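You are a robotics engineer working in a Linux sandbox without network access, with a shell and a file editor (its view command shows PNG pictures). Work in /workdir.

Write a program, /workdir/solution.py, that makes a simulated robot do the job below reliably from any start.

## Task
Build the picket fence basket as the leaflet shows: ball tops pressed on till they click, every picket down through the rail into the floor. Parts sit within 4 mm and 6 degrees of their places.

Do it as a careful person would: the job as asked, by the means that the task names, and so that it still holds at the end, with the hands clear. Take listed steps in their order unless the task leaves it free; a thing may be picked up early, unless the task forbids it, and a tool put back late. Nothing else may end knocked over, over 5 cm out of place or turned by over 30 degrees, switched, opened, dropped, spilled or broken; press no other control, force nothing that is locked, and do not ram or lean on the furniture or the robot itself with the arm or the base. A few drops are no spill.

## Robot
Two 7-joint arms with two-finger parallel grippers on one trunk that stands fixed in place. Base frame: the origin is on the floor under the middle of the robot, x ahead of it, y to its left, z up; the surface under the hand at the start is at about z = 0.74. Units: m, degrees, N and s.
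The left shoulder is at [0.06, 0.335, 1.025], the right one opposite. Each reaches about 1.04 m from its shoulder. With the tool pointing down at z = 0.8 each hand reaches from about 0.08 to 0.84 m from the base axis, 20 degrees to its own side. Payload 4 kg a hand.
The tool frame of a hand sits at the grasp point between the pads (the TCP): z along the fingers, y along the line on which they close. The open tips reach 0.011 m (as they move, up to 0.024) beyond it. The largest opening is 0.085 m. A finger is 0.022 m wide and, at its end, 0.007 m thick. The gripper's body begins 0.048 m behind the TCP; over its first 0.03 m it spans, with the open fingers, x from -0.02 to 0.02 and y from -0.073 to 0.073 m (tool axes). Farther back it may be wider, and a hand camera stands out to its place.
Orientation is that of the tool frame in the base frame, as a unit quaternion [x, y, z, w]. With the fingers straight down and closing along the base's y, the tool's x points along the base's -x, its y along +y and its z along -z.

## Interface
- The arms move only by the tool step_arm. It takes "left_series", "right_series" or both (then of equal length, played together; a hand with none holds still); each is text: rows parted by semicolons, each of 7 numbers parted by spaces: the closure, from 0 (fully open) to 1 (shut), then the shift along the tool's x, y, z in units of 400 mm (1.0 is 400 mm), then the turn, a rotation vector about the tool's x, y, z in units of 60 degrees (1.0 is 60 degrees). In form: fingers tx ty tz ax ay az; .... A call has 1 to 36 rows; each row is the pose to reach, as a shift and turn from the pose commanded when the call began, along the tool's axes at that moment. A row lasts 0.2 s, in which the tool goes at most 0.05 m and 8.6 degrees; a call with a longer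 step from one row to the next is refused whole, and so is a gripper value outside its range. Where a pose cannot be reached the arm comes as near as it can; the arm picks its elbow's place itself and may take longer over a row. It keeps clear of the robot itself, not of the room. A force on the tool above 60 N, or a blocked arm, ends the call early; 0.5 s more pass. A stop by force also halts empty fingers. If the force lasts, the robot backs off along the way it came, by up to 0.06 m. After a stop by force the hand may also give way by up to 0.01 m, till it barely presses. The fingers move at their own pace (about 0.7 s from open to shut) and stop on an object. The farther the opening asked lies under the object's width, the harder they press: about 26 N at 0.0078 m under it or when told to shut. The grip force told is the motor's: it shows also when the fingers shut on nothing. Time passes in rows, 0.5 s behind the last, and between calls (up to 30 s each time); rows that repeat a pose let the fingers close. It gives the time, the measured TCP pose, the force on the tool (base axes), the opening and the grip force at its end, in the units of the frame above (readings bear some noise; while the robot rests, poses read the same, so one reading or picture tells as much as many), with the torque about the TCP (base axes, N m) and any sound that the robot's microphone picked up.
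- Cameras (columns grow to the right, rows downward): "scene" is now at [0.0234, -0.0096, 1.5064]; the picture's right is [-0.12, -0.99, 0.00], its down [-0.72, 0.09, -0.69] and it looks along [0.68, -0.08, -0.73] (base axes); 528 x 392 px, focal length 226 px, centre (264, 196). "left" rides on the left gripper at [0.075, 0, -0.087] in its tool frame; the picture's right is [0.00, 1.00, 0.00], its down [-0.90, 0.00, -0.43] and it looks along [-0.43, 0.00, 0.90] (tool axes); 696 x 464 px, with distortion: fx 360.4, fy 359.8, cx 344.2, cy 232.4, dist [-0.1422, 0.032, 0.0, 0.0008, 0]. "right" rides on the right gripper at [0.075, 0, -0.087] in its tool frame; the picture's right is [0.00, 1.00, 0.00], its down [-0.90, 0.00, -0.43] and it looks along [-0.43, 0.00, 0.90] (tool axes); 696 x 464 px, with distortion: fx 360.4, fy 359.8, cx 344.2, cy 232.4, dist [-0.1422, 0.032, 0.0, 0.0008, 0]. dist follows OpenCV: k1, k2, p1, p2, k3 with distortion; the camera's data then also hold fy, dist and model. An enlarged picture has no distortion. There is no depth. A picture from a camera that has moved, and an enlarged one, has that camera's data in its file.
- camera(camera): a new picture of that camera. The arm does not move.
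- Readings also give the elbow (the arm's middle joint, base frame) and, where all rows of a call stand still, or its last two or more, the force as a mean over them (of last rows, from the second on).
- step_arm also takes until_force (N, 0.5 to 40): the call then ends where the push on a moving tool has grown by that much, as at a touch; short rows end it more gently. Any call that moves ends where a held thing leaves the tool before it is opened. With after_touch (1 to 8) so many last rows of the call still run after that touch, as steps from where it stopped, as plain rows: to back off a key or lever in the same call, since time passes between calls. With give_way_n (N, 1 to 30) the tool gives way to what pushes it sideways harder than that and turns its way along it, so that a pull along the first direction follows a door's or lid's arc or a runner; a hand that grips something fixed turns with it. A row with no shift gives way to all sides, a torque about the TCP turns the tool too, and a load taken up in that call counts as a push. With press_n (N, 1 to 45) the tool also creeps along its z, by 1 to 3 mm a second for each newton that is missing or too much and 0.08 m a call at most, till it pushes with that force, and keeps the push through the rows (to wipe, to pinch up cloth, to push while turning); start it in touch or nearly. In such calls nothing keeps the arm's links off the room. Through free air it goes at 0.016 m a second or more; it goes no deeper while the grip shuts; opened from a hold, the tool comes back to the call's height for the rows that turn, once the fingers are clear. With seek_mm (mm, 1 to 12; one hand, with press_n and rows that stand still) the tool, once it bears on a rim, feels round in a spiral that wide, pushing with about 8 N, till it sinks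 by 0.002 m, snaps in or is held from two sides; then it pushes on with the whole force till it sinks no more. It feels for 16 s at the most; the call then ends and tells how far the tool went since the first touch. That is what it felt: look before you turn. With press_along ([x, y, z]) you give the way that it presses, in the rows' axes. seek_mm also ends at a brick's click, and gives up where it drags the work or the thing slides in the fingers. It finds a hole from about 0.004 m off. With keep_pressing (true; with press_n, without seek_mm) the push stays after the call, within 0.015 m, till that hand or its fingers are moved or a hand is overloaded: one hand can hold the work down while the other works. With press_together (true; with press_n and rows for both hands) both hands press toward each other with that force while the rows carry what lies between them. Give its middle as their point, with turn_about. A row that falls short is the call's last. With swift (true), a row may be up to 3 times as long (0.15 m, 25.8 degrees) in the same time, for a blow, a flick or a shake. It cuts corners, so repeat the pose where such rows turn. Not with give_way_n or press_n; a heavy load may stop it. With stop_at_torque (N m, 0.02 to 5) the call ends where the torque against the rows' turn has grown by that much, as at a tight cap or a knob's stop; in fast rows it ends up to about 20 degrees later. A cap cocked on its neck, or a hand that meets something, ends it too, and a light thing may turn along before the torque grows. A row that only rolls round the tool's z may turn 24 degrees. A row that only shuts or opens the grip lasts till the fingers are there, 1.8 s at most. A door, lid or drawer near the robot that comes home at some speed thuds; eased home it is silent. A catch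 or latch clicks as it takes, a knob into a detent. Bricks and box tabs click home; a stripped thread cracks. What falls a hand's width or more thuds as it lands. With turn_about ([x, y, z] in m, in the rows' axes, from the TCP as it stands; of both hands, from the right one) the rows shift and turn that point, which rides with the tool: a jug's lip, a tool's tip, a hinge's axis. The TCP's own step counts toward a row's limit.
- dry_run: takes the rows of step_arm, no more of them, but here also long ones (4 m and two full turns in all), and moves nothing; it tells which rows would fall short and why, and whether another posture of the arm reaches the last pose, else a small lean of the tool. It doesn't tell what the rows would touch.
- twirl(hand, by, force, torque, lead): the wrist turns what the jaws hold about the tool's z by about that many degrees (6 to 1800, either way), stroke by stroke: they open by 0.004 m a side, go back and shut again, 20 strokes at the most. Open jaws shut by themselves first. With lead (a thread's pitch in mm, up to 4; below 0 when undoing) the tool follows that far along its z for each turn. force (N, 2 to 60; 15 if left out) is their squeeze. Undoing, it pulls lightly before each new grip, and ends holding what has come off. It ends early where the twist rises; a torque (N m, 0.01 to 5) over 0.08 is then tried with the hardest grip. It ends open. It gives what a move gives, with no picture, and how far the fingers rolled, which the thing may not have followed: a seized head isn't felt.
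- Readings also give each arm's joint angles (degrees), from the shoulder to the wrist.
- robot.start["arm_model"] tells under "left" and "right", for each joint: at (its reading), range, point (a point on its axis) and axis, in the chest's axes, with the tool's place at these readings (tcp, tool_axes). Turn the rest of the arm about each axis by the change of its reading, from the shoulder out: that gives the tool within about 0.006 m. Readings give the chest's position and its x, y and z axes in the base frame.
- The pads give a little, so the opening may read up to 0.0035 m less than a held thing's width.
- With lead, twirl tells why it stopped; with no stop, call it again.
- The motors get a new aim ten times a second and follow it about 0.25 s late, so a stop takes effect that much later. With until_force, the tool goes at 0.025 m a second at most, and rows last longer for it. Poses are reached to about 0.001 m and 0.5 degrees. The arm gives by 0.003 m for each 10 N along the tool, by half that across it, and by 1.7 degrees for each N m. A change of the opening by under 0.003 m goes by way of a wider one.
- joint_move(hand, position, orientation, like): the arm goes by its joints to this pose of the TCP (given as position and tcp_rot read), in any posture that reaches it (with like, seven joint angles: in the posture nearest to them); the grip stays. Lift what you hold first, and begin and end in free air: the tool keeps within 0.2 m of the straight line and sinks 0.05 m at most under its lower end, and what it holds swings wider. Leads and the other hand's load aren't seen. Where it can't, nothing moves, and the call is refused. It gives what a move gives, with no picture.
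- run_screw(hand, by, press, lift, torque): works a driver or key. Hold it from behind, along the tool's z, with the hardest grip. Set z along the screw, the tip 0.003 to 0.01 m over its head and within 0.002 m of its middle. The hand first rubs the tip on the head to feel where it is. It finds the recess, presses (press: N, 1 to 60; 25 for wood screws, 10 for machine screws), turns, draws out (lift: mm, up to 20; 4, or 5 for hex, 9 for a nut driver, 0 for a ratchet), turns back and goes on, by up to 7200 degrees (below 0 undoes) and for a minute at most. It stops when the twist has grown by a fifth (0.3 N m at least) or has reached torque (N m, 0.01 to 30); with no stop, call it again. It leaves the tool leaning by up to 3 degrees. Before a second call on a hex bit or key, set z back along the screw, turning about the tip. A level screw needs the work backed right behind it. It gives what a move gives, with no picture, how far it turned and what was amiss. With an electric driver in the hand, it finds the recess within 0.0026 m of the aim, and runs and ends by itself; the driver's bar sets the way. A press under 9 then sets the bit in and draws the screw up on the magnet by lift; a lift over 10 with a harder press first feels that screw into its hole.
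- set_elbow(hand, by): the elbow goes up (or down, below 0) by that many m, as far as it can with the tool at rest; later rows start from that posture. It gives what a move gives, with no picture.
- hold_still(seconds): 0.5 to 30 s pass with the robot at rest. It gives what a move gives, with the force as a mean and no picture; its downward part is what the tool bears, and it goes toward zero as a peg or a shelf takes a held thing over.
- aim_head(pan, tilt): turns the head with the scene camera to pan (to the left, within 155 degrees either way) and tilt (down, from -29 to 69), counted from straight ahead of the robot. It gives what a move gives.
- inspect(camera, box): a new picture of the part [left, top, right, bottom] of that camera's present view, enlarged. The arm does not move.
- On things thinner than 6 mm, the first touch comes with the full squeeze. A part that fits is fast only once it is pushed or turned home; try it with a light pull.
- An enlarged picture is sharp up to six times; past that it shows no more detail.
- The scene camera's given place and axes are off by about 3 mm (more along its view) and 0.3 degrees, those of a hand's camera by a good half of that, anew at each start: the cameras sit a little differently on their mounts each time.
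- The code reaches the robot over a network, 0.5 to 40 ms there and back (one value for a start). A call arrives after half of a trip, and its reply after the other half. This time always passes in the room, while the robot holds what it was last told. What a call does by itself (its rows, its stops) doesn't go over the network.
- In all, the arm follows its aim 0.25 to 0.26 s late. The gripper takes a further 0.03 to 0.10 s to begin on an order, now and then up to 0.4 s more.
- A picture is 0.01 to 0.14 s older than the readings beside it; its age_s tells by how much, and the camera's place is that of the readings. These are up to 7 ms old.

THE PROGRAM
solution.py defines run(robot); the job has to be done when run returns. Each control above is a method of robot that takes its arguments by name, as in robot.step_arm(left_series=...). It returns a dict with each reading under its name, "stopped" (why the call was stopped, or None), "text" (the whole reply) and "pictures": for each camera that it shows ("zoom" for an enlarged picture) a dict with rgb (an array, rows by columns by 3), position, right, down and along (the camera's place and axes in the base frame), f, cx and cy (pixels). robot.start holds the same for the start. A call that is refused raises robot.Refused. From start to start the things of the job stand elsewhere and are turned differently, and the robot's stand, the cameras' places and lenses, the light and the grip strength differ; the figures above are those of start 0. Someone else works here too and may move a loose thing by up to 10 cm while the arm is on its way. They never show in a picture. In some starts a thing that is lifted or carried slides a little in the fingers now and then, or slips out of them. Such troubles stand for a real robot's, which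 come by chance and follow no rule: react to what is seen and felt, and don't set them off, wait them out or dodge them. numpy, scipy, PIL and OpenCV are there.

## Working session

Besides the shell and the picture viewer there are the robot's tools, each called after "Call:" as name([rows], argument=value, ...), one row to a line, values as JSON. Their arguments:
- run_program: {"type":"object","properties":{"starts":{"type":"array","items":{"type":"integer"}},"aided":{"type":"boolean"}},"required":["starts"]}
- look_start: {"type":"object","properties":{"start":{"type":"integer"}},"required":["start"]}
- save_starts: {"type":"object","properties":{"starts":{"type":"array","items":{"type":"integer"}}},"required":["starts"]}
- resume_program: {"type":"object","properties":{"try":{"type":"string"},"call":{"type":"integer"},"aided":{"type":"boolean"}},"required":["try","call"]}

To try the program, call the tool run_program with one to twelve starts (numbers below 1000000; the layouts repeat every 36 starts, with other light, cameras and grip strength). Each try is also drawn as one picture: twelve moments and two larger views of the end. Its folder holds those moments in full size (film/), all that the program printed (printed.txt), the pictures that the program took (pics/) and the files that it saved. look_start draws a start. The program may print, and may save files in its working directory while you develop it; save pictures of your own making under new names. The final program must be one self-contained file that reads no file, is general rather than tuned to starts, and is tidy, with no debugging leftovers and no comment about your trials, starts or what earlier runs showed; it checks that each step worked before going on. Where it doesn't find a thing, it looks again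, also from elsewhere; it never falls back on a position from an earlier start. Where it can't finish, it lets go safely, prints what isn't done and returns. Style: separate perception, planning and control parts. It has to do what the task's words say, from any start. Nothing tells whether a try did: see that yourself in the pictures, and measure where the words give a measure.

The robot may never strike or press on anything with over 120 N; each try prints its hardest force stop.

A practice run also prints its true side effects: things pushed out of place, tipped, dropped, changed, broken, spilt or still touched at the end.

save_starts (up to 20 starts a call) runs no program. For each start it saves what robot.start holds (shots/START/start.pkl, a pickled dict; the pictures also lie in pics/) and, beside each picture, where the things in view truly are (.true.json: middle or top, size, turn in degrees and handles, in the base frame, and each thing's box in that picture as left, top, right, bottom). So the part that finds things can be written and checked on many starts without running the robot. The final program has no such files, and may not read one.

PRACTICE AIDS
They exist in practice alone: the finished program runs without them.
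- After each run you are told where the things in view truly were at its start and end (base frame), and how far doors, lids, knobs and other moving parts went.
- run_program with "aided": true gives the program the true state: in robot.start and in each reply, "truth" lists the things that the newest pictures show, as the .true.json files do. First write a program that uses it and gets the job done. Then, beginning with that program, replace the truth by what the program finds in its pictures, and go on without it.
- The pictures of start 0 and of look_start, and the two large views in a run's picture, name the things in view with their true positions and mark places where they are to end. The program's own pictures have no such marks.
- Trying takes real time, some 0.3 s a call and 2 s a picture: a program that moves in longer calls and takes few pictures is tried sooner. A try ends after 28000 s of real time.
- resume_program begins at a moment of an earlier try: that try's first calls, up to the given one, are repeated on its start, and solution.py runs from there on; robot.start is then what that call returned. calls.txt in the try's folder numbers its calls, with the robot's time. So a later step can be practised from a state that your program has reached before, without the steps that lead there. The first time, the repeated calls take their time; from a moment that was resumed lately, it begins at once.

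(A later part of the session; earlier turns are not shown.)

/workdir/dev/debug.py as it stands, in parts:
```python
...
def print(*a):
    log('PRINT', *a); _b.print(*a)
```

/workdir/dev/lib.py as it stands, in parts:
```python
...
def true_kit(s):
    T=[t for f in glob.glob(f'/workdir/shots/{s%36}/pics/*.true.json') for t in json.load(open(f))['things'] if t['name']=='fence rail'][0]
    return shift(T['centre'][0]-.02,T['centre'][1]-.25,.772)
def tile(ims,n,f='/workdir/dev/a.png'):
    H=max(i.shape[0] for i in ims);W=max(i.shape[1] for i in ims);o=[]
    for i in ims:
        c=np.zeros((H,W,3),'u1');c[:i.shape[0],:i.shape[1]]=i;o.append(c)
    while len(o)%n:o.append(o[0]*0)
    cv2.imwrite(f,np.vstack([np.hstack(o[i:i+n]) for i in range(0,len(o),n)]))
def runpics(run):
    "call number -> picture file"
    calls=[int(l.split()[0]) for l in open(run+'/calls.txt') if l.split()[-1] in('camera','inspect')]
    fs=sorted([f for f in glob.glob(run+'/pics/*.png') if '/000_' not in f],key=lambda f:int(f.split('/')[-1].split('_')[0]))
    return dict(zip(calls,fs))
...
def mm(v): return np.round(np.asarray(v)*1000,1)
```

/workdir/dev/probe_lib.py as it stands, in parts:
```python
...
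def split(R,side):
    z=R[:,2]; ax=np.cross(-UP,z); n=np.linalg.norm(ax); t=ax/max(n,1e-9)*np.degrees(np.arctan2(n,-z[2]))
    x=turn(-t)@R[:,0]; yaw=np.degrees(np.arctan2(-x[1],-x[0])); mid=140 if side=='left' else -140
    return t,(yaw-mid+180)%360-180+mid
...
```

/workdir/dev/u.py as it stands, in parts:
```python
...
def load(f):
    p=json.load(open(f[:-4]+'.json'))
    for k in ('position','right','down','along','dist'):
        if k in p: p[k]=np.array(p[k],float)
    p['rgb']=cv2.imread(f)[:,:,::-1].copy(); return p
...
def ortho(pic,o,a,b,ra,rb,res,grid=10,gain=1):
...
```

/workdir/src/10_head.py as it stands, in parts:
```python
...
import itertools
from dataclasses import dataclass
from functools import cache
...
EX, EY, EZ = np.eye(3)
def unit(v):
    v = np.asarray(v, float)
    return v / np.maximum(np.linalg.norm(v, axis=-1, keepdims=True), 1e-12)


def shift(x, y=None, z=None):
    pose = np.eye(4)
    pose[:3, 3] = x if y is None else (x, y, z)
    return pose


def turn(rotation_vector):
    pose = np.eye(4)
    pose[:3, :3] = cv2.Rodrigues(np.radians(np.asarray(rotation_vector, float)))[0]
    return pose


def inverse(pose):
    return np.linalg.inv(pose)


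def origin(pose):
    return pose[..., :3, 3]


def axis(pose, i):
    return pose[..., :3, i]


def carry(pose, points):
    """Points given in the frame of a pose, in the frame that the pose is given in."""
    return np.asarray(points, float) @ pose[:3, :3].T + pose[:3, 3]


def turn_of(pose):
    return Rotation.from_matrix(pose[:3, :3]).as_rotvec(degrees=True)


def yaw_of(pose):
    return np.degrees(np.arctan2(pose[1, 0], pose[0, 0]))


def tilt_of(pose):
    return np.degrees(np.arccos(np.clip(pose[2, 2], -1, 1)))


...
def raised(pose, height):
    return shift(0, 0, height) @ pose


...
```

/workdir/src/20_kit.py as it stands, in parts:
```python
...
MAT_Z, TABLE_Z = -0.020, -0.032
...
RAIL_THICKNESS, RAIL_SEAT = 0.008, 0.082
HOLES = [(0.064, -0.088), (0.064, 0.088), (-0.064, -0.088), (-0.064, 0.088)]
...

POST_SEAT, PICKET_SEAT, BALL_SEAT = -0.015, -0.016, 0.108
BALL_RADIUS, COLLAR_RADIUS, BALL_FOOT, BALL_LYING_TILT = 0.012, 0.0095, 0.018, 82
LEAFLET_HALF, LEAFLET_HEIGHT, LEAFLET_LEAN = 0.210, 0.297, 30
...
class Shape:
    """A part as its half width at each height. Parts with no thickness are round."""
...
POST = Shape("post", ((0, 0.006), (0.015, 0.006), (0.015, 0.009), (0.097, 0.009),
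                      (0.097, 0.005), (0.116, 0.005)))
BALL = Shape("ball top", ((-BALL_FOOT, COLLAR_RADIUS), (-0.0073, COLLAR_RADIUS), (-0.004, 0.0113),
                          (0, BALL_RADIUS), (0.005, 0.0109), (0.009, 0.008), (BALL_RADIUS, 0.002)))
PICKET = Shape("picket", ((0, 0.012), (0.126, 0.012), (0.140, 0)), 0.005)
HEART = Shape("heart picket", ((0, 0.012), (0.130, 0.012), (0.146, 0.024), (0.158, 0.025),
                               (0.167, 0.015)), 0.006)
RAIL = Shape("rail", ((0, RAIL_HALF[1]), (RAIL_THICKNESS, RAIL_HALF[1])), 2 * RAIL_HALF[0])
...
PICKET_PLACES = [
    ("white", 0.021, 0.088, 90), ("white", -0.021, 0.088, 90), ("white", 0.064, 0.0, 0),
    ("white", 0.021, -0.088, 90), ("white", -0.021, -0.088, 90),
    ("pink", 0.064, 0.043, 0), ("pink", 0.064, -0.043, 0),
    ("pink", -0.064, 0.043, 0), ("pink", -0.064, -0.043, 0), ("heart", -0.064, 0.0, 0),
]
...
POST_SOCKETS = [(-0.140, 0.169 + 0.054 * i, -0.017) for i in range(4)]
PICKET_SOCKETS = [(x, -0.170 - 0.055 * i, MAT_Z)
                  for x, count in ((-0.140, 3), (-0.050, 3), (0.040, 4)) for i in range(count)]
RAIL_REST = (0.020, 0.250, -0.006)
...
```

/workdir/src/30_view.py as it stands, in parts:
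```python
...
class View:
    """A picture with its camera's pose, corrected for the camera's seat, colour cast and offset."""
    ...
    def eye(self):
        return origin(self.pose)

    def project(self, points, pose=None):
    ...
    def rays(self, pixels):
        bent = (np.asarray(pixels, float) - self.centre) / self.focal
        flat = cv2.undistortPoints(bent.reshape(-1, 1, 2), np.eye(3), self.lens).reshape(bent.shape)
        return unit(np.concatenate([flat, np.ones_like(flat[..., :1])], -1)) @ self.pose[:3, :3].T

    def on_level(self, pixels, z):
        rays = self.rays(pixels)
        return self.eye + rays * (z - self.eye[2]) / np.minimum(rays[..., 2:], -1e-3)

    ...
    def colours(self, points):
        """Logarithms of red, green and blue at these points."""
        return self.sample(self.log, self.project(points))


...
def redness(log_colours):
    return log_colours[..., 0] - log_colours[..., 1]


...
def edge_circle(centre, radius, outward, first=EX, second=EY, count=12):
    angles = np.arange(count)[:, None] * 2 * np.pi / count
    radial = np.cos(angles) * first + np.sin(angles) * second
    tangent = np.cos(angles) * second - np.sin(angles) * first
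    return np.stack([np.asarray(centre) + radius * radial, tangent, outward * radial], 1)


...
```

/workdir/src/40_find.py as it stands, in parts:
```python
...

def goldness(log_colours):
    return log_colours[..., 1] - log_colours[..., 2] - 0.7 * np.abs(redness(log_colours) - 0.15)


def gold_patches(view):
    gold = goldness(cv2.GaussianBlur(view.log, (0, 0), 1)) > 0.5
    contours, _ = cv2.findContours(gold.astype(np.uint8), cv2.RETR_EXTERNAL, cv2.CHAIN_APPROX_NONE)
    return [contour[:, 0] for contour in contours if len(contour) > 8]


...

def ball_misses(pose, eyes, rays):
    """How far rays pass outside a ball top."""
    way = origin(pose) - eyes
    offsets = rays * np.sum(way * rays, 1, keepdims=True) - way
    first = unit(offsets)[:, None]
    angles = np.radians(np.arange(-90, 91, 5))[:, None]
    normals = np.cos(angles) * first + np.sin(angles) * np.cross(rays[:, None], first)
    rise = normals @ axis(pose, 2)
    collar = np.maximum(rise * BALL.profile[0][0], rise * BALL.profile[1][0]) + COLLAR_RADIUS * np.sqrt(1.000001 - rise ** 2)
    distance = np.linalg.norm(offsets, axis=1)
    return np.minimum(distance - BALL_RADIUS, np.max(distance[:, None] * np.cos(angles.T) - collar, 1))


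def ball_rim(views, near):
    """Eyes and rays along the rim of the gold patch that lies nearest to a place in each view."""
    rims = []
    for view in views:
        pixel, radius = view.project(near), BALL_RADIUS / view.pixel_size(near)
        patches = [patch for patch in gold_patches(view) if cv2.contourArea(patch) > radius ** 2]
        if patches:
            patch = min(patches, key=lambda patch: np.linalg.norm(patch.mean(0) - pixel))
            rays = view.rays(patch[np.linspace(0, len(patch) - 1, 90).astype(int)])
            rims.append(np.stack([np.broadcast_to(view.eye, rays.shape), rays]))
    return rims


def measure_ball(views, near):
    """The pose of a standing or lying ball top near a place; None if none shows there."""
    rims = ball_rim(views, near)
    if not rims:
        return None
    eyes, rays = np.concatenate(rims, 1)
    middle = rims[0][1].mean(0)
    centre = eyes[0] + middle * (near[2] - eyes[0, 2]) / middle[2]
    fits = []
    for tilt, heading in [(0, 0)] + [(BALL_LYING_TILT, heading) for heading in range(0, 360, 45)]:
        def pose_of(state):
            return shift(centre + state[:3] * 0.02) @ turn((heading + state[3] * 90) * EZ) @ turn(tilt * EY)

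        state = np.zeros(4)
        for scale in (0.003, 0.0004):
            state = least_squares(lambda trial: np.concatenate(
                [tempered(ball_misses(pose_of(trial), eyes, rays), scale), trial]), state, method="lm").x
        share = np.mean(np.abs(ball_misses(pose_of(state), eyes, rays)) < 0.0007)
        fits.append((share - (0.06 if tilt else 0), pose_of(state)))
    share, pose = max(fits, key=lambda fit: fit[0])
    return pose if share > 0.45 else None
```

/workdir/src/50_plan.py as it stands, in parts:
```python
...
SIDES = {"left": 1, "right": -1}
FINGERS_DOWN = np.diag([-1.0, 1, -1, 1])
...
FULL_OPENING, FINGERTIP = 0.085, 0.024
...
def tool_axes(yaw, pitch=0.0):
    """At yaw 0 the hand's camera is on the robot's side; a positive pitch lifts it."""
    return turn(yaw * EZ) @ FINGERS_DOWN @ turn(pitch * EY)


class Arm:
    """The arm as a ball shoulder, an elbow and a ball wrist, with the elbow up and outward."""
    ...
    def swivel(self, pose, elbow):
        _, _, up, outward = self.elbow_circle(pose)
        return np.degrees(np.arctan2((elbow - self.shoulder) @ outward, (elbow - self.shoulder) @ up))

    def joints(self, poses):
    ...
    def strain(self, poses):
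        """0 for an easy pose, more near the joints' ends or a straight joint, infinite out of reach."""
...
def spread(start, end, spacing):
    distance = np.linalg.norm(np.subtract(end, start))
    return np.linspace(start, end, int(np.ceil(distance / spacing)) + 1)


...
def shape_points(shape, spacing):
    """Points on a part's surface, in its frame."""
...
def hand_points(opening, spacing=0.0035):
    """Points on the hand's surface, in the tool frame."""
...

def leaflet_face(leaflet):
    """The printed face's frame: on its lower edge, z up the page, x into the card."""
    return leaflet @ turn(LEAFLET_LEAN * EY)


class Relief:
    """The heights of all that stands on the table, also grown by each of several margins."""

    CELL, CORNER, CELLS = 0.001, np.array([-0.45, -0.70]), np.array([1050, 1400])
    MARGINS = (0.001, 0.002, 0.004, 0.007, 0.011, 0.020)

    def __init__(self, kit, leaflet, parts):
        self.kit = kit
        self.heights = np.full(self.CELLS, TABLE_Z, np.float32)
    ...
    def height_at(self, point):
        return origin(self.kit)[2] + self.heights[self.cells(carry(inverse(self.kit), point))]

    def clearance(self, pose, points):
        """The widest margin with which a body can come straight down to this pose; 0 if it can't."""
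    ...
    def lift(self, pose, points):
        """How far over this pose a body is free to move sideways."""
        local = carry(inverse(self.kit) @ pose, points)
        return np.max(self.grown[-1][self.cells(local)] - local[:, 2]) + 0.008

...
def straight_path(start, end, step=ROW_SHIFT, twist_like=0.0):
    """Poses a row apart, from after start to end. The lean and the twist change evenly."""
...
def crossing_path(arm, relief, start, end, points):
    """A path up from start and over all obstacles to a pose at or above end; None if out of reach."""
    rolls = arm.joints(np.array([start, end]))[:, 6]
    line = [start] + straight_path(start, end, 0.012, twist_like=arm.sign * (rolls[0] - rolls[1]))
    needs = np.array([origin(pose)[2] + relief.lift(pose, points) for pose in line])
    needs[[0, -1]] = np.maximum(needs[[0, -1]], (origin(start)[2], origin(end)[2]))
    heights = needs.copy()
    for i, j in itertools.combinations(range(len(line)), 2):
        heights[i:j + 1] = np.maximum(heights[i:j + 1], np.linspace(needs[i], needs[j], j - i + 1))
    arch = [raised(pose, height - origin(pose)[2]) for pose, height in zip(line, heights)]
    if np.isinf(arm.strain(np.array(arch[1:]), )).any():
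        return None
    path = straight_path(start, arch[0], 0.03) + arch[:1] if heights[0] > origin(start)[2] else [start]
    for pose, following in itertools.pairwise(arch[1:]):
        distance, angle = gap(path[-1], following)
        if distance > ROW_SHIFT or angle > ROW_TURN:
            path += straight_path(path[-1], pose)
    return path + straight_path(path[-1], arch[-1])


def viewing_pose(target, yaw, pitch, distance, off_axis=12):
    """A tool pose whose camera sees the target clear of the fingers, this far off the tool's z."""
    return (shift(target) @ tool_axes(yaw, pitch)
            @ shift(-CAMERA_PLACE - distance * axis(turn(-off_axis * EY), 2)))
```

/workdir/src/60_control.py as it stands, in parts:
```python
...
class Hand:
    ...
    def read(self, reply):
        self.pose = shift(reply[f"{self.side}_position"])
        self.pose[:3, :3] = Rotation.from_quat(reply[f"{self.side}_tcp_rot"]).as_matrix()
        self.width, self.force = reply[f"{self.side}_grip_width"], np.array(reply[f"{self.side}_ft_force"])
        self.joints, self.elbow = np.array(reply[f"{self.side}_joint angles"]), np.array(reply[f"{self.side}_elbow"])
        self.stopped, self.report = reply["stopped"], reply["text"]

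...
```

```bash
cd /workdir && python - <<'E'
exec(open('dev/lib.py').read())
ims=[]
for s in (9,12):
    run=f'runs/010_start{s}'; P=runpics(run); kit,L,C,out=pickle.load(open(glob.glob(run+'/*survey.pkl')[0],'rb'))
    for n,side,p,T in out[1:]:
        v=View(load(P[n]),*C[side]); im=np.clip(v.rgb[:,:,::-1],0,255).astype('u1').copy()
        cv2.drawContours(im,[q[:,None] for q in gold_patches(v)],-1,(0,0,255),1); ims.append(im[60:420,170:530])
for n in ('077','087'):
    v=View(load(f'runs/008_start2/pics/{n}_zoom.png')); im=np.clip(v.rgb[:,:,::-1],0,255).astype('u1').copy()
    cv2.drawContours(im,[q[:,None] for q in gold_patches(v)],-1,(0,0,255),1); ims.append(im[90:450,170:530])
tile(ims,4)
E
```

```text
(no output)
```

View /workdir/dev/a.png

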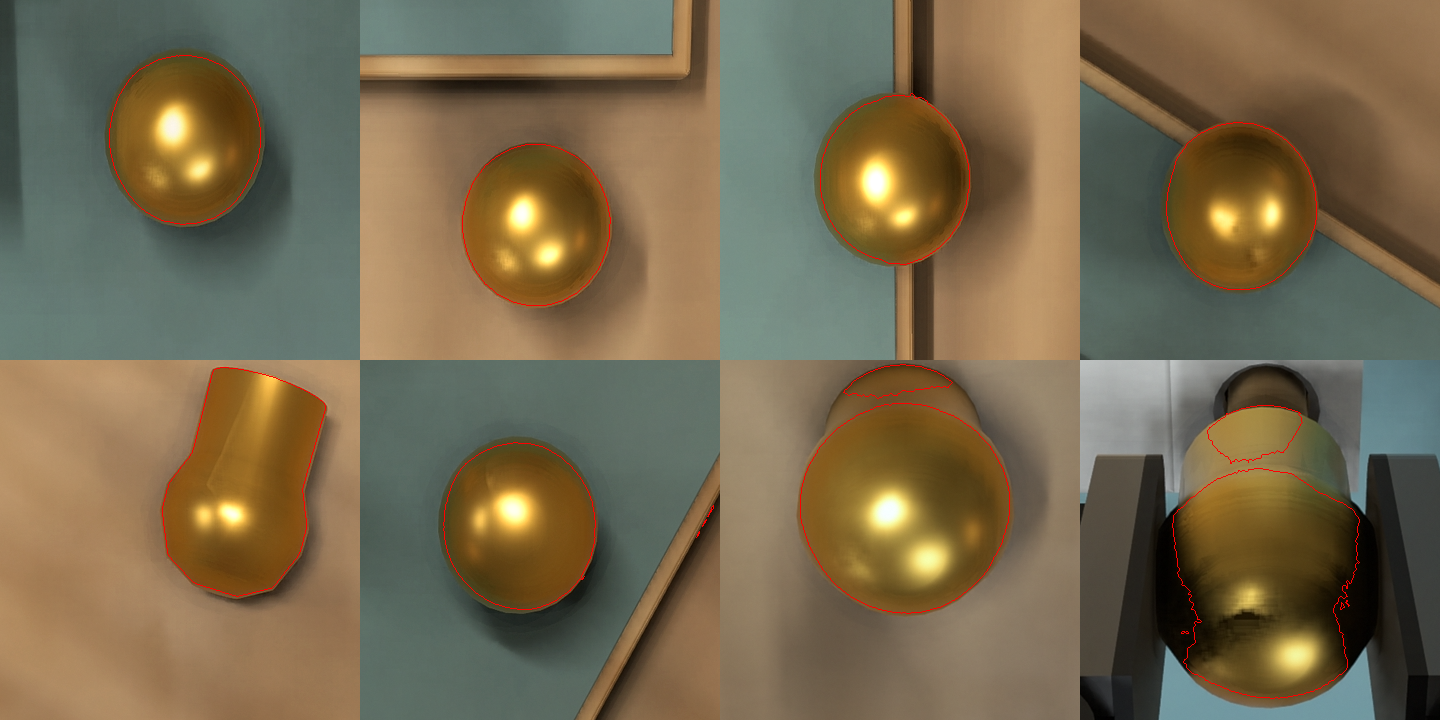

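```bash
cd /workdir && python - <<'E'
exec(open('dev/lib.py').read())
run=f'runs/010_start12'; P=runpics(run); kit,L,C,out=pickle.load(open(glob.glob(run+'/*survey.pkl')[0],'rb'))
n,side,p,T=out[2]; pic=load(P[n]); v=View(pic,gain=C[side][1]); b=measure_ball([v],p)
c=v.on_level(v.project(origin(b)),.752); a=unit(axis(b,2)*(1,1,0))
im=ortho(pic,c,np.cross(a,EZ),-a,(-20,20),(-20,25),.07,grid=2)
for z,w in BALL.profile:
    for sg in (-1,1): cv2.circle(im,(int((sg*w*1000+20)/.07),int((-z*1000+20)/.07)),3,(0,0,255),-1)
tile([im],1)
E
```

```text
(no output)
```

View /workdir/dev/a.png

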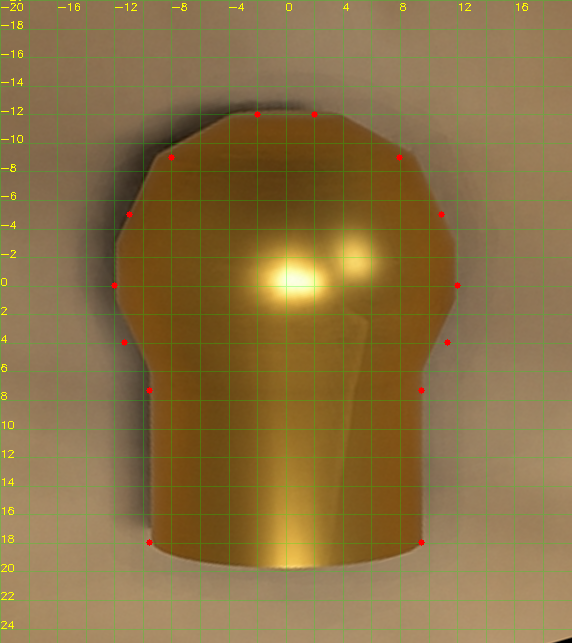

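```bash
cd /workdir && python - <<'E'
s=open('src/20_kit.py').read()
a=s.index('BALL = Shape'); b=s.index('PICKET = Shape')
s=s[:a]+'''BALL = Shape("ball top", ((-0.019, COLLAR_RADIUS), (-0.007, COLLAR_RADIUS), (-0.002, BALL_RADIUS),
                          (0.002, BALL_RADIUS), (0.008, 0.009), (0.011, 0.004)))
'''+s[b:]
s=s.replace("-0.016, 0.108","-0.016, 0.109").replace("BALL_RADIUS, COLLAR_RADIUS, BALL_FOOT, BALL_LYING_TILT = 0.012, 0.0095, 0.018, 82","BALL_RADIUS, COLLAR_RADIUS, BALL_LYING_TILT = 0.012, 0.0095, 81.6")
open('src/20_kit.py','w').write(s)
s=open('src/40_find.py').read()
a=s.index('def ball_misses'); b=s.index('def ball_rim')
s=s[:a]+'''def ball_misses(pose, eyes, rays):
    """How far rays pass outside a ball top, which is a convex collar under a convex head."""
    way = origin(pose) - eyes
    offsets = rays * np.sum(way * rays, 1, keepdims=True) - way
    first, angles = unit(offsets)[:, None], np.radians(np.arange(-90, 91, 6))[:, None]
    normals = np.cos(angles) * first + np.sin(angles) * np.cross(rays[:, None], first)
    rise, (heights, radii) = (normals @ axis(pose, 2))[..., None], np.transpose(BALL.profile)
    extents = rise * heights + np.sqrt(1.000001 - rise ** 2) * radii
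    reached = np.sum(normals * offsets[:, None], -1)
    return np.minimum(*(np.max(reached - piece.max(-1), 1) for piece in (extents[..., :2], extents[..., 1:])))


'''+s[b:]
s=s.replace("ball_misses(pose_of(trial), eyes, rays)","ball_misses(pose_of(trial), eyes, rays) + PALE_RIM").replace("np.abs(ball_misses(pose_of(state), eyes, rays))","np.abs(ball_misses(pose_of(state), eyes, rays) + PALE_RIM)")
s=s.replace("def goldness(","PALE_RIM = 0.0005  # the outermost rim of a ball top mirrors its surroundings and isn't gold\n\n\ndef goldness(")
s+='''def picket_colours(views, pickets):
    """Names the colours of the ten pickets by their rank in redness."""
    face = np.array([(0, y, z) for y in (-0.005, 0, 0.005) for z in np.linspace(0.105, 0.125, 5)])
    reds = [np.median([redness(view.colours(carry(pose, face))) for view in views]) for pose in pickets]
    names = sorted((colour for colour, *_ in PICKET_PLACES), key=["white", "pink", "heart"].index)
    return [names[rank] for rank in np.argsort(np.argsort(reds))]


'''
open('src/40_find.py','w').write(s)
s=open('src/50_plan.py').read()
s=s.replace("np.array(arch[1:]), )","np.array(arch[1:]))")
a=s.index('def leaflet_face'); b=s.index('class Relief'); s=s[:a]+s[b:]
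open('src/50_plan.py','w').write(s)
E
cat > src/55_grasp.py <<'E'
OPENINGS = {POST: 0.034, BALL: 0.036, PICKET: 0.022, HEART: 0.024, RAIL: 0.040}
NARROWNESS = dict(zip(Relief.MARGINS, (24, 12, 4, 1.2, 0.3, 0)))
FAR_SIDE = 0.24  # how far a hand may go toward the other one's resting place


def pinch(point, yaw, pitch, depth):
    """A tool pose that has this point between the pads, this deep behind the fingertips."""
    return shift(point) @ tool_axes(yaw, pitch) @ shift(0, 0, depth - FINGERTIP)


def pinch_over(point, yaw, pitch, depth):
    """A pinch right over a point, with the fingertips' lower corners at its height."""
    drop = depth * np.cos(np.radians(pitch)) + 0.011 * abs(np.sin(np.radians(pitch)))
    return raised(pinch(point, yaw, pitch, depth), drop)


@cache
def grasps_for(shape):
    """Tool poses in a part's frame, each with a cost."""
    pitches = np.arange(-45, 46, 7.5)
    if shape is BALL:
        return [(pinch(0 * EZ, 0, pitch, depth), cost) for pitch in np.arange(-60, 61, 7.5)
                for depth, cost in ((0.009, 0), (0.005, 2))]
    if shape is RAIL:
        return [(pinch_over((x, y, -0.007), yaw + flip, pitch, 0.011), cost + abs(pitch) / 15)
                for x, y, yaw, cost in ((-0.064, 0, 90, 0), (0, 0.088, 0, 6)) for flip in (0, 180)
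                for pitch in (-30, -15, 0, 15, 30)]
    height = {POST: 0.066, PICKET: 0.1115, HEART: 0.134}[shape]
    return [(pinch_over(height * EZ, yaw, pitch, 0.012), 0) for pitch in pitches
            for yaw in ((90, -90) if shape is HEART else (90,))]


def like_poses(shape, pose):
    """The poses in which a part looks as in this one."""
    step = {POST: 15, BALL: 15, PICKET: 180, RAIL: 180, HEART: 360}[shape]
    return np.array([pose @ turn(angle * EZ) for angle in range(0, 360, step)])


def loaded_hand(shape, hold):
    """Points on the hand and on the part that it holds at this pose in the tool frame."""
    return np.concatenate([hand_points(OPENINGS[shape]), carry(hold, shape_points(shape, 0.005))])


@dataclass
class Stance:
    """A way for one hand to hold a part at a pose."""
    side: str
    pose: np.ndarray
    grasp: np.ndarray
    cost: float
    roll: float

    @property
    def tool(self):
        return self.pose @ self.grasp


def stances(arms, relief, shape, pose):
    """The stances that are clear and in reach, by hand and grasp."""
    found, poses = defaultdict(list), like_poses(shape, pose)
    for number, (grasp, grasp_cost) in enumerate(grasps_for(shape)):
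        body, clear = loaded_hand(shape, inverse(grasp))[::3], []
        for like, tool in zip(poses, poses @ grasp):
            lean = 180 - tilt_of(tool)
            if lean < 63 and abs(axis(tool, 1)[2]) < 0.12:
                margin = relief.clearance(tool, hand_points(OPENINGS[shape]))
                if margin:
                    hover = raised(tool, max(relief.lift(tool, body), 0.06))
                    clear.append((like, tool, hover, grasp_cost + NARROWNESS[margin] + (lean / 25) ** 2))
        for arm in arms if clear else ():
            likes, tools, hovers, costs = map(np.array, zip(*clear))
            costs = costs + np.maximum(arm.strain(tools), arm.strain(hovers))
            for like, cost, roll in zip(likes, costs, arm.joints(tools)[:, 6]):
                if np.isfinite(cost) and origin(like)[1] * arm.sign > -FAR_SIDE:
                    found[arm.side, number].append(Stance(arm.side, like, grasp, cost, roll))
    return found


@dataclass
class Transfer:
    cost: float
    pick: Stance = None
    put: Stance = None


def best_transfer(picks, puts):
    pairs = ((pick.cost + put.cost + abs(pick.roll - put.roll) / 120, pick, put)
             for key in picks if key in puts for pick in picks[key] for put in puts[key])
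    return Transfer(*min(pairs, key=lambda pair: pair[0], default=(np.inf,)))


def viewpoints(arm, relief, start, target, distance, yaws, slant_cost=0.05):
    """Free poses from which a hand sees the target, best first. yaws: pairs of a yaw and its cost."""
    options = [(viewing_pose(target, yaw, pitch, distance, off_axis), cost + slant_cost * abs(pitch - off_axis))
               for yaw, cost in yaws for pitch in range(-36, 37, 12) for off_axis in (12, 18)]
    poses, costs = map(np.array, zip(*options))
    poses = np.array([relief.hover(pose, hand_points(FULL_OPENING)[::3]) for pose in poses])
    costs = costs + arm.strain(poses) + np.abs(arm.joints(poses)[:, 6] - arm.joints(start)[6]) / 120
    return [poses[i] for i in np.argsort(costs) if np.isfinite(costs[i])]


def pusher_pose(ball_foot, heading):
    """A picket that leans back from a standing ball top, with its foot against the collar."""
    return shift(ball_foot) @ turn(heading * EZ) @ shift(-COLLAR_RADIUS - PICKET.thickness / 2, 0, 0.003) @ turn(-16 * EY)


def free_pushes(relief, ball):
    """Headings and lengths by which a ball top can slide on its level without meeting anything."""
    foot = origin(ball) * (1, 1, 0) + relief.height_at(origin(ball)) * EZ
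    rim = edge_circle(0 * EZ, BALL_RADIUS + 0.003, 1, count=24)[:, 0]
    for heading in yaw_of(relief.kit) + np.arange(0, 360, 7.5):
        for length in np.arange(0.01, 0.2, 0.01):
            end = foot + length * axis(turn(heading * EZ), 0)
            if np.abs(relief.height_at(end + rim) - foot[2]).max() > 0.002:
                break
            yield foot, heading, length, end


def room_to_pinch(relief, foot):
    """The widest margin with which a hand can take a ball top that stands here."""
    return max(relief.clearance(pinch(foot - BALL.foot * EZ, yaw + yaw_of(relief.kit), pitch, 0.009),
                                hand_points(OPENINGS[BALL])[::2])
               for yaw in range(0, 360, 30) for pitch in (-15, 0, 15, 30))


@dataclass
class Stroke:
    cost: float
    side: str
    number: int
    start: np.ndarray
    end: np.ndarray


def strokes(arms, relief, ball):
    """Strokes with a held picket that push a ball top to where a hand can take it, best first."""
    found, tip = [], shape_points(PICKET, 0.003)
    for foot, heading, length, end in free_pushes(relief, ball):
        run_up = shift(-0.010 * axis(turn(heading * EZ), 0)) @ pusher_pose(foot, heading)
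        track = np.array([shift(way) @ run_up for way in
                          spread(0 * EX, origin(pusher_pose(end, heading)) - origin(run_up), 0.012)])
        slack = min(relief.clearance(raised(pose, 0.005), tip) for pose in track)
        room = slack and room_to_pinch(relief, end)
        if room < 0.004:
            continue
        for (number, (grasp, _)), flip in itertools.product(list(enumerate(grasps_for(PICKET)))[4:9], (0, 180)):
            pickets = track @ turn(flip * EZ)
            tools = pickets @ grasp
            margin = min(relief.clearance(tool, hand_points(PICKET.thickness)[::2]) for tool in tools[::2])
            for arm in arms if margin else ():
                cost = (NARROWNESS[room] + NARROWNESS[slack] + NARROWNESS[margin] + length / 0.03
                        + arm.strain(np.concatenate([tools, raised(tools, 0.18)])).max())
                found.append(Stroke(cost, arm.side, number, pickets[0], pickets[-1]))
    return sorted((stroke for stroke in found if np.isfinite(stroke.cost)), key=lambda stroke: stroke.cost)


E
sed -i 's/^from dataclasses import dataclass/from collections import defaultdict\nfrom dataclasses import dataclass/' src/10_head.py
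cat > dev/t_plan.py <<'E'
exec(open('dev/lib.py').read())
B=pickle.load(open('dev/balls.pkl','rb'))
st=pickle.load(open(f'shots/0/start.pkl','rb'))
arms=[Arm(s,st['arm_model'][s],shift(st['chest position'])) for s in SIDES]
def desc(T):
    if T.pick is None: return 'NONE'
    f=lambda s:'%.1f/y%.0f'%(s.cost,yaw_of(s.tool@FINGERS_DOWN))
    return '%s p%.0f %s>%s'%(T.pick.side[0],np.degrees(np.arcsin(T.put.tool[2,0])),f(T.pick),f(T.put))
for s in map(int,sys.argv[1:]):
    kit=true_kit(s); L=B[s][0]; t=time.time()
    posts=[(POST,kit@shift(p)) for p in POST_SOCKETS]; pk=[(HEART if i==7 else PICKET,kit@shift(p)) for i,p in enumerate(PICKET_SOCKETS)]; rail=[(RAIL,kit@shift(RAIL_REST))]
    print('== start',s,origin(kit))
    rel=Relief(kit,L,posts+pk+rail); stage=stances(arms,rel,BALL,kit@shift(-.15,0,MAT_Z+.019))
    for p in B[s][1][:4]:
        p=carry(kit,p); p[2]=rel.height_at(p)+.019; T=best_transfer(stances(arms,rel,BALL,shift(p)),stage); print(' ball',mm(p-origin(kit)),desc(T),'%.1fs'%(time.time()-t))
        if T.cost>15:
            for k in strokes(arms,rel,shift(p))[:1]: print('   stroke %.1f'%k.cost,k.side,k.number,mm(origin(k.end)-origin(k.start)),'%.1fs'%(time.time()-t))
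    o=[]
    for i,(x,y) in enumerate(HOLES):
        rel=Relief(kit,L,posts[:i]+posts[i+1:]+pk+rail); g=kit@shift(x,y,POST_SEAT)
        o.append(desc(best_transfer(stances(arms,rel,POST,posts[i][1]),stances(arms,rel,POST,g)))); posts[i]=(POST,g)
    print(' posts',o)
    rel=Relief(kit,L,posts+pk); g=kit@shift(0,0,RAIL_SEAT); print(' rail',desc(best_transfer(stances(arms,rel,RAIL,rail[0][1]),stances(arms,rel,RAIL,g)))); done=posts+[(RAIL,g)]+[(BALL,kit@shift(x,y,BALL_SEAT)) for x,y in HOLES]
    cols=dict(enumerate('pink white white pink pink white white heart white pink'.split())); o=[]
    for c,x,y,a in PICKET_PLACES:
        g=kit@shift(x,y,PICKET_SEAT)@turn(a*EZ); opts=[]
        for i in cols:
            if cols[i]==c:
                rel=Relief(kit,L,done+[pk[j] for j in cols if j!=i]); opts.append((best_transfer(stances(arms,rel,pk[i][0],pk[i][1]),stances(arms,rel,pk[i][0],g)),i))
        T,i=min(opts,key=lambda o:o[0].cost); o.append(f'{i} '+desc(T)); del cols[i]; done.append((pk[i][0],g))
    print(' pickets',o,'%.1fs'%(time.time()-t))
E
python dev/t_plan.py 30 20 0 & python dev/t_plan.py 27 31 24 > /tmp/b; wait; cat /tmp/b
```

```text
== start 30 [0.6   0.08  0.772]
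 ball [-182.5  267.4   -1. ] l p0 1.5/y180>0.3/y165 1.8s
 ball [-226.9  153.3  -13. ] r p0 0.3/y0>0.3/y-15 2.2s
 ball [118.5  -0.3 -13. ] l p0 14.9/y75>2.0/y30 2.6s
 ball [   5.6 -338.6   -1. ] r p7 1.3/y180>0.4/y-150 3.1s
 posts ['l p7 0.1/y90>0.1/y90', 'l p0 0.1/y60>0.0/y75', 'l p0 0.1/y120>0.0/y90', 'l p0 0.0/y75>0.0/y60']
 rail l p0 0.3/y90>0.0/y90
 pickets ['1 l p0 0.0/y90>1.2/y180', '2 l p0 0.2/y90>1.2/y180', '5 l p15 0.4/y90>1.6/y90', '8 r p7 0.4/y-90>1.3/y180', '6 r p7 1.7/y-90>1.3/y180', '3 l p7 0.1/y90>1.4/y90', '4 l p15 0.4/y90>2.1/y90', '0 l p0 0.0/y90>1.2/y90', '9 r p0 0.0/y-90>1.2/y-90', '7 r p7 0.1/y-90>0.1/y-90'] 38.2s
== start 20 [0.55  0.13  0.772]
 ball [-221.7  -88.7  -13. ] r p0 1.2/y0>0.3/y-15 1.0s
 ball [-176.1 -137.7   -1. ] r p-15 0.7/y-30>0.7/y-45 1.4s
 ball [-134.7   72.9   -1. ] r p0 0.0/y-150>0.3/y-150 1.7s
 ball [ -99.5 -239.1   -1. ] NONE 2.0s
   stroke 3.6 left 5 [   0. -100.    0.] 4.9s
 posts ['l p-7 0.4/y120>0.1/y120', 'l p-7 0.5/y120>0.1/y135', 'l p7 0.4/y75>0.1/y45', 'l p-7 0.1/y-150>0.1/y180']
 rail l p0 0.3/y90>0.0/y90
 pickets ['1 l p0 0.0/y90>1.2/y180', '2 l p0 0.0/y90>1.2/y180', '5 l p0 0.0/y90>1.2/y90', '8 r p7 0.4/y-90>1.3/y180', '6 r p0 0.7/y-90>1.2/y180', '3 l p0 0.0/y90>1.2/y90', '4 l p0 0.0/y90>1.2/y90', '0 l p0 0.0/y90>1.2/y90', '9 r p0 0.0/y-90>1.2/y-90', '7 l p7 0.2/y90>0.1/y90'] 42.2s
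== start 0 [ 0.6   -0.02   0.772]
 ball [-113.5  103.3   -1. ] r p0 0.0/y-30>0.3/y-30 0.9s
 ball [-220.6  158.3  -13. ] r p0 1.2/y0>0.3/y-15 1.2s
 ball [-164.5  -90.9   -1. ] r p0 0.0/y-15>0.3/y-15 1.5s
 ball [  -6.3 -206.8   -1. ] NONE 1.9s
   stroke 4.2 right 6 [ 0. 90.  0.] 4.2s
 posts ['r p0 0.0/y-120>0.0/y-150', 'l p0 0.0/y120>0.0/y135', 'l p0 0.0/y120>0.0/y105', 'l p0 0.1/y-135>0.0/y-150']
 rail l p0 0.3/y90>0.0/y90
 pickets ['1 r p15 0.4/y-90>1.6/y180', '2 r p7 0.1/y-90>1.4/y180', '5 r p15 0.4/y-90>2.1/y-90', '8 r p0 0.4/y90>1.2/y180', '6 r p0 0.5/y-90>1.2/y180', '3 l p22 0.8/y90>2.0/y90', '0 r p15 0.4/y-90>1.8/y-90', '4 r p0 0.0/y-90>1.2/y-90', '9 r p0 0.0/y-90>1.2/y-90', '7 r p0 0.0/y-90>0.0/y-90'] 35.2s
== start 27 [0.45  0.13  0.772]
 ball [195.2 -81.6 -13. ] r p7 0.4/y-120>0.4/y-75 1.7s
 ball [ 117.7 -127.7  -13. ] r p0 14.0/y-60>2.0/y-15 2.0s
 ball [-212.7 -295.7  -13. ] l p-22 4.0/y0>2.8/y120 2.4s
 posts ['l p-22 1.7/y150>0.8/y180', 'l p-22 2.0/y150>0.8/y165', 'l p-22 2.0/y150>0.8/y120', 'l p-15 1.0/y-150>0.4/y165']
 rail l p0 0.3/y90>0.0/y90
 pickets ['1 l p0 0.0/y90>1.2/y180', '2 l p0 0.0/y90>1.2/y180', '5 l p0 0.0/y90>1.2/y90', '6 l p0 0.3/y90>1.2/y180', '8 r p0 0.3/y-90>1.4/y-0', '3 l p0 0.0/y90>1.2/y90', '4 r p0 0.0/y-90>1.3/y-90', '0 r p0 0.0/y-90>1.2/y-90', '9 r p0 0.0/y-90>1.2/y-90', '7 l p0 0.0/y90>0.0/y90'] 38.1s
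== start 31 [ 0.55  -0.07   0.772]
 ball [-224.5  271.1  -13. ] r p0 0.3/y0>0.3/y-15 1.0s
 ball [191.5 -61.3 -13. ] r p7 0.4/y-120>0.4/y-75 1.3s
 ball [   6.2 -178.4   -1. ] NONE 1.7s
   stroke 4.4 right 6 [ 0. 60.  0.] 3.1s
 ball [  77.8 -142.5   -1. ] r p-15 1.6/y-165>0.7/y-120 3.5s
 posts ['r p0 0.0/y-120>0.0/y-150', 'r p0 0.0/y-60>0.0/y-90', 'r p0 0.0/y-60>0.0/y-75', 'l p-7 0.2/y180>0.1/y165']
 rail r p0 0.3/y-90>0.0/y-90
 pickets ['5 r p0 0.2/y90>1.4/y180', '8 r p0 0.4/y90>1.2/y180', '6 r p0 0.3/y-90>1.2/y-90', '1 r p0 0.4/y-90>1.2/y180', '2 r p-7 0.5/y90>1.3/y180', '3 r p7 0.1/y-90>1.3/y-90', '4 r p0 0.0/y-90>1.2/y-90', '0 r p-7 0.2/y-90>1.3/y-90', '9 r p0 0.0/y-90>1.2/y-90', '7 r p0 0.0/y-90>0.0/y-90'] 40.6s
== start 24 [ 0.45  -0.02   0.772]
 ball [ 112.9 -130.    -1. ] r p0 0.0/y150>0.5/y-165 1.2s
 ball [ -19.6 -222.3   -1. ] NONE 1.7s
   stroke 8.7 right 6 [   0. -130.    0.] 2.8s
 ball [-123.1  -68.8   -1. ] l p0 0.0/y165>0.3/y165 3.1s
 ball [-213.2 -253.1  -13. ] NONE 3.4s
 posts ['r p0 0.0/y-60>0.0/y-90', 'r p0 0.0/y-60>0.0/y-90', 'l p-15 1.8/y150>0.4/y135', 'l p-22 1.3/y165>0.8/y150']
 rail r p0 0.3/y-90>0.0/y-90
 pickets ['8 r p0 0.3/y-90>1.5/y-0', '6 r p0 0.3/y-90>1.4/y-0', '5 r p0 0.6/y-90>1.2/y-90', '1 r p-15 2.1/y-90>1.6/y180', '2 r p-15 3.2/y-90>1.6/y180', '3 l p0 0.0/y90>1.2/y90', '0 l p0 0.0/y90>1.2/y90', '9 r p0 0.0/y-90>1.2/y-90', '4 r p-7 0.3/y-90>1.3/y-90', '7 r p0 0.0/y-90>0.0/y-90'] 35.4s
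```

```bash
cd /workdir && cat > dev/t_ik.py <<'E'
exec(open('dev/lib.py').read())
st=pickle.load(open(f'shots/9/start.pkl','rb')); M=st['arm_model']['left']; arm=Arm('left',M,shift(st['chest position']))
def fk(q):
    T=shift(st['chest position']); A=[];P=[]
    for p,a,d in zip(np.array(M['point']),np.array(M['axis']),q-np.array(M['at'])):
        A.append(T[:3,:3]@a);P.append(carry(T,p)); T=T@shift(p)@turn(a*d)@shift(-p)
    t=shift(M['tcp']); t[:3,:3]=np.array(M['tool_axes']).T; T=T@t
    return T,np.vstack([np.cross(A,origin(T)-P).T,np.array(A).T]),P[3]
def track(q,goal):
    T=fk(q)[0]; r=arm.joints(np.array([T,goal]))[:,6]; lo=99
    for p in straight_path(T,goal,.01,r[0]-r[1]):
        for i in range(4):
            T,J,E=fk(q); e=np.r_[origin(p)-origin(T),np.radians(turn_of(p@inverse(T)))]; q=q+np.degrees(J.T@np.linalg.solve(J@J.T+1e-5*np.eye(6),e))*(.5 if i<2 else 1)
        lo=min(lo,q[1])
    print(np.round(q).astype(int),'swivel %.0f'%arm.swivel(T,E),'minq2 %.0f'%lo,E); return q
F=np.array([.6,.08,.772]); q=np.array([-68,23,-72,88,22,85,46.]); rest=shift(.42,.45,1.08)@tool_axes(130)
for g in [viewing_pose(F,y,0,.29) for y in (170,100,30)]+[shift(.501,.395,.994)@tool_axes(90),rest]: q=track(q,g)
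for sw in (30,45,60):
  for yaw,pitch in ((0,0),(0,30),(90,0),(180,0),(180,-30),(250,0)):
    arm.SWIVEL=sw; print(sw,yaw,pitch,end=' '); track(arm.joints(rest),shift(.235,.27,.85)@tool_axes(yaw,pitch))
E
python dev/t_ik.py
```

```text
[  6  47 -44  60  31  83 -34] swivel 34 minq2 23 [0.365 0.303 1.314]
[  1  52 -58  59  42  88  32] swivel 47 minq2 48 [0.39  0.331 1.286]
[  1  58 -69  53  53  94 100] swivel 59 minq2 53 [0.415 0.33  1.251]
[-49  39 -71  88  37  80  65] swivel 44 minq2 39 [0.223 0.532 1.356]
[-68  22 -71  88  21  85  46] swivel 29 minq2 22 [0.108 0.476 1.417]
30 0 0 [-43  40 -92 146  55  51  88] swivel 50 minq2 22 [0.247 0.519 1.351]
30 0 30 [-37  67 -87 124  42  80 103] swivel 72 minq2 22 [0.359 0.573 1.194]
30 90 0 [-38  18 -68 146  34  31  31] swivel 21 minq2 17 [0.154 0.416 1.426]
30 180 0 [-30  13 -56 146  24  28 -46] swivel 13 minq2 5 [0.135 0.383 1.435]
30 180 -30 [-24  37 -47 125  17  59 -37] swivel 28 minq2 20 [0.286 0.437 1.364]
30 250 0 [ -27   12  -51  146   21   28 -113] swivel 11 minq2 2 [0.131 0.375 1.437]
45 0 0 [ -39   54 -102  146   59   67   75] swivel 69 minq2 31 [0.314 0.55  1.278]
45 0 30 [-37  77 -96 124  46  89  93] swivel 85 minq2 31 [0.38  0.584 1.127]
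45 90 0 [-43  27 -80 146  46  39  15] swivel 32 minq2 27 [0.189 0.465 1.402]
45 180 0 [-32  14 -59 146  26  29 -49] swivel 15 minq2 11 [0.139 0.39  1.434]
45 180 -30 [-27  40 -53 125  21  60 -42] swivel 33 minq2 27 [0.293 0.458 1.351]
45 250 0 [ -28   12  -53  146   22   28 -114] swivel 12 minq2 4 [0.132 0.377 1.437]
60 0 0 [ -34   64 -110  146   59   79   66] swivel 85 minq2 40 [0.366 0.551 1.212]
60 0 30 [ -35   86 -104  124   48   97   84] swivel 97 minq2 40 [0.397 0.579 1.062]
60 90 0 [-43  39 -91 146  55  50  -1] swivel 48 minq2 39 [0.242 0.515 1.356]
60 180 0 [-37  17 -66 146  32  31 -57] swivel 19 minq2 17 [0.15  0.41  1.428]
60 180 -30 [-31  44 -60 124  25  63 -49] swivel 39 minq2 35 [0.304 0.484 1.331]
60 250 0 [ -29   13  -54  146   23   28 -115] swivel 13 minq2 8 [0.134 0.38  1.436]
```

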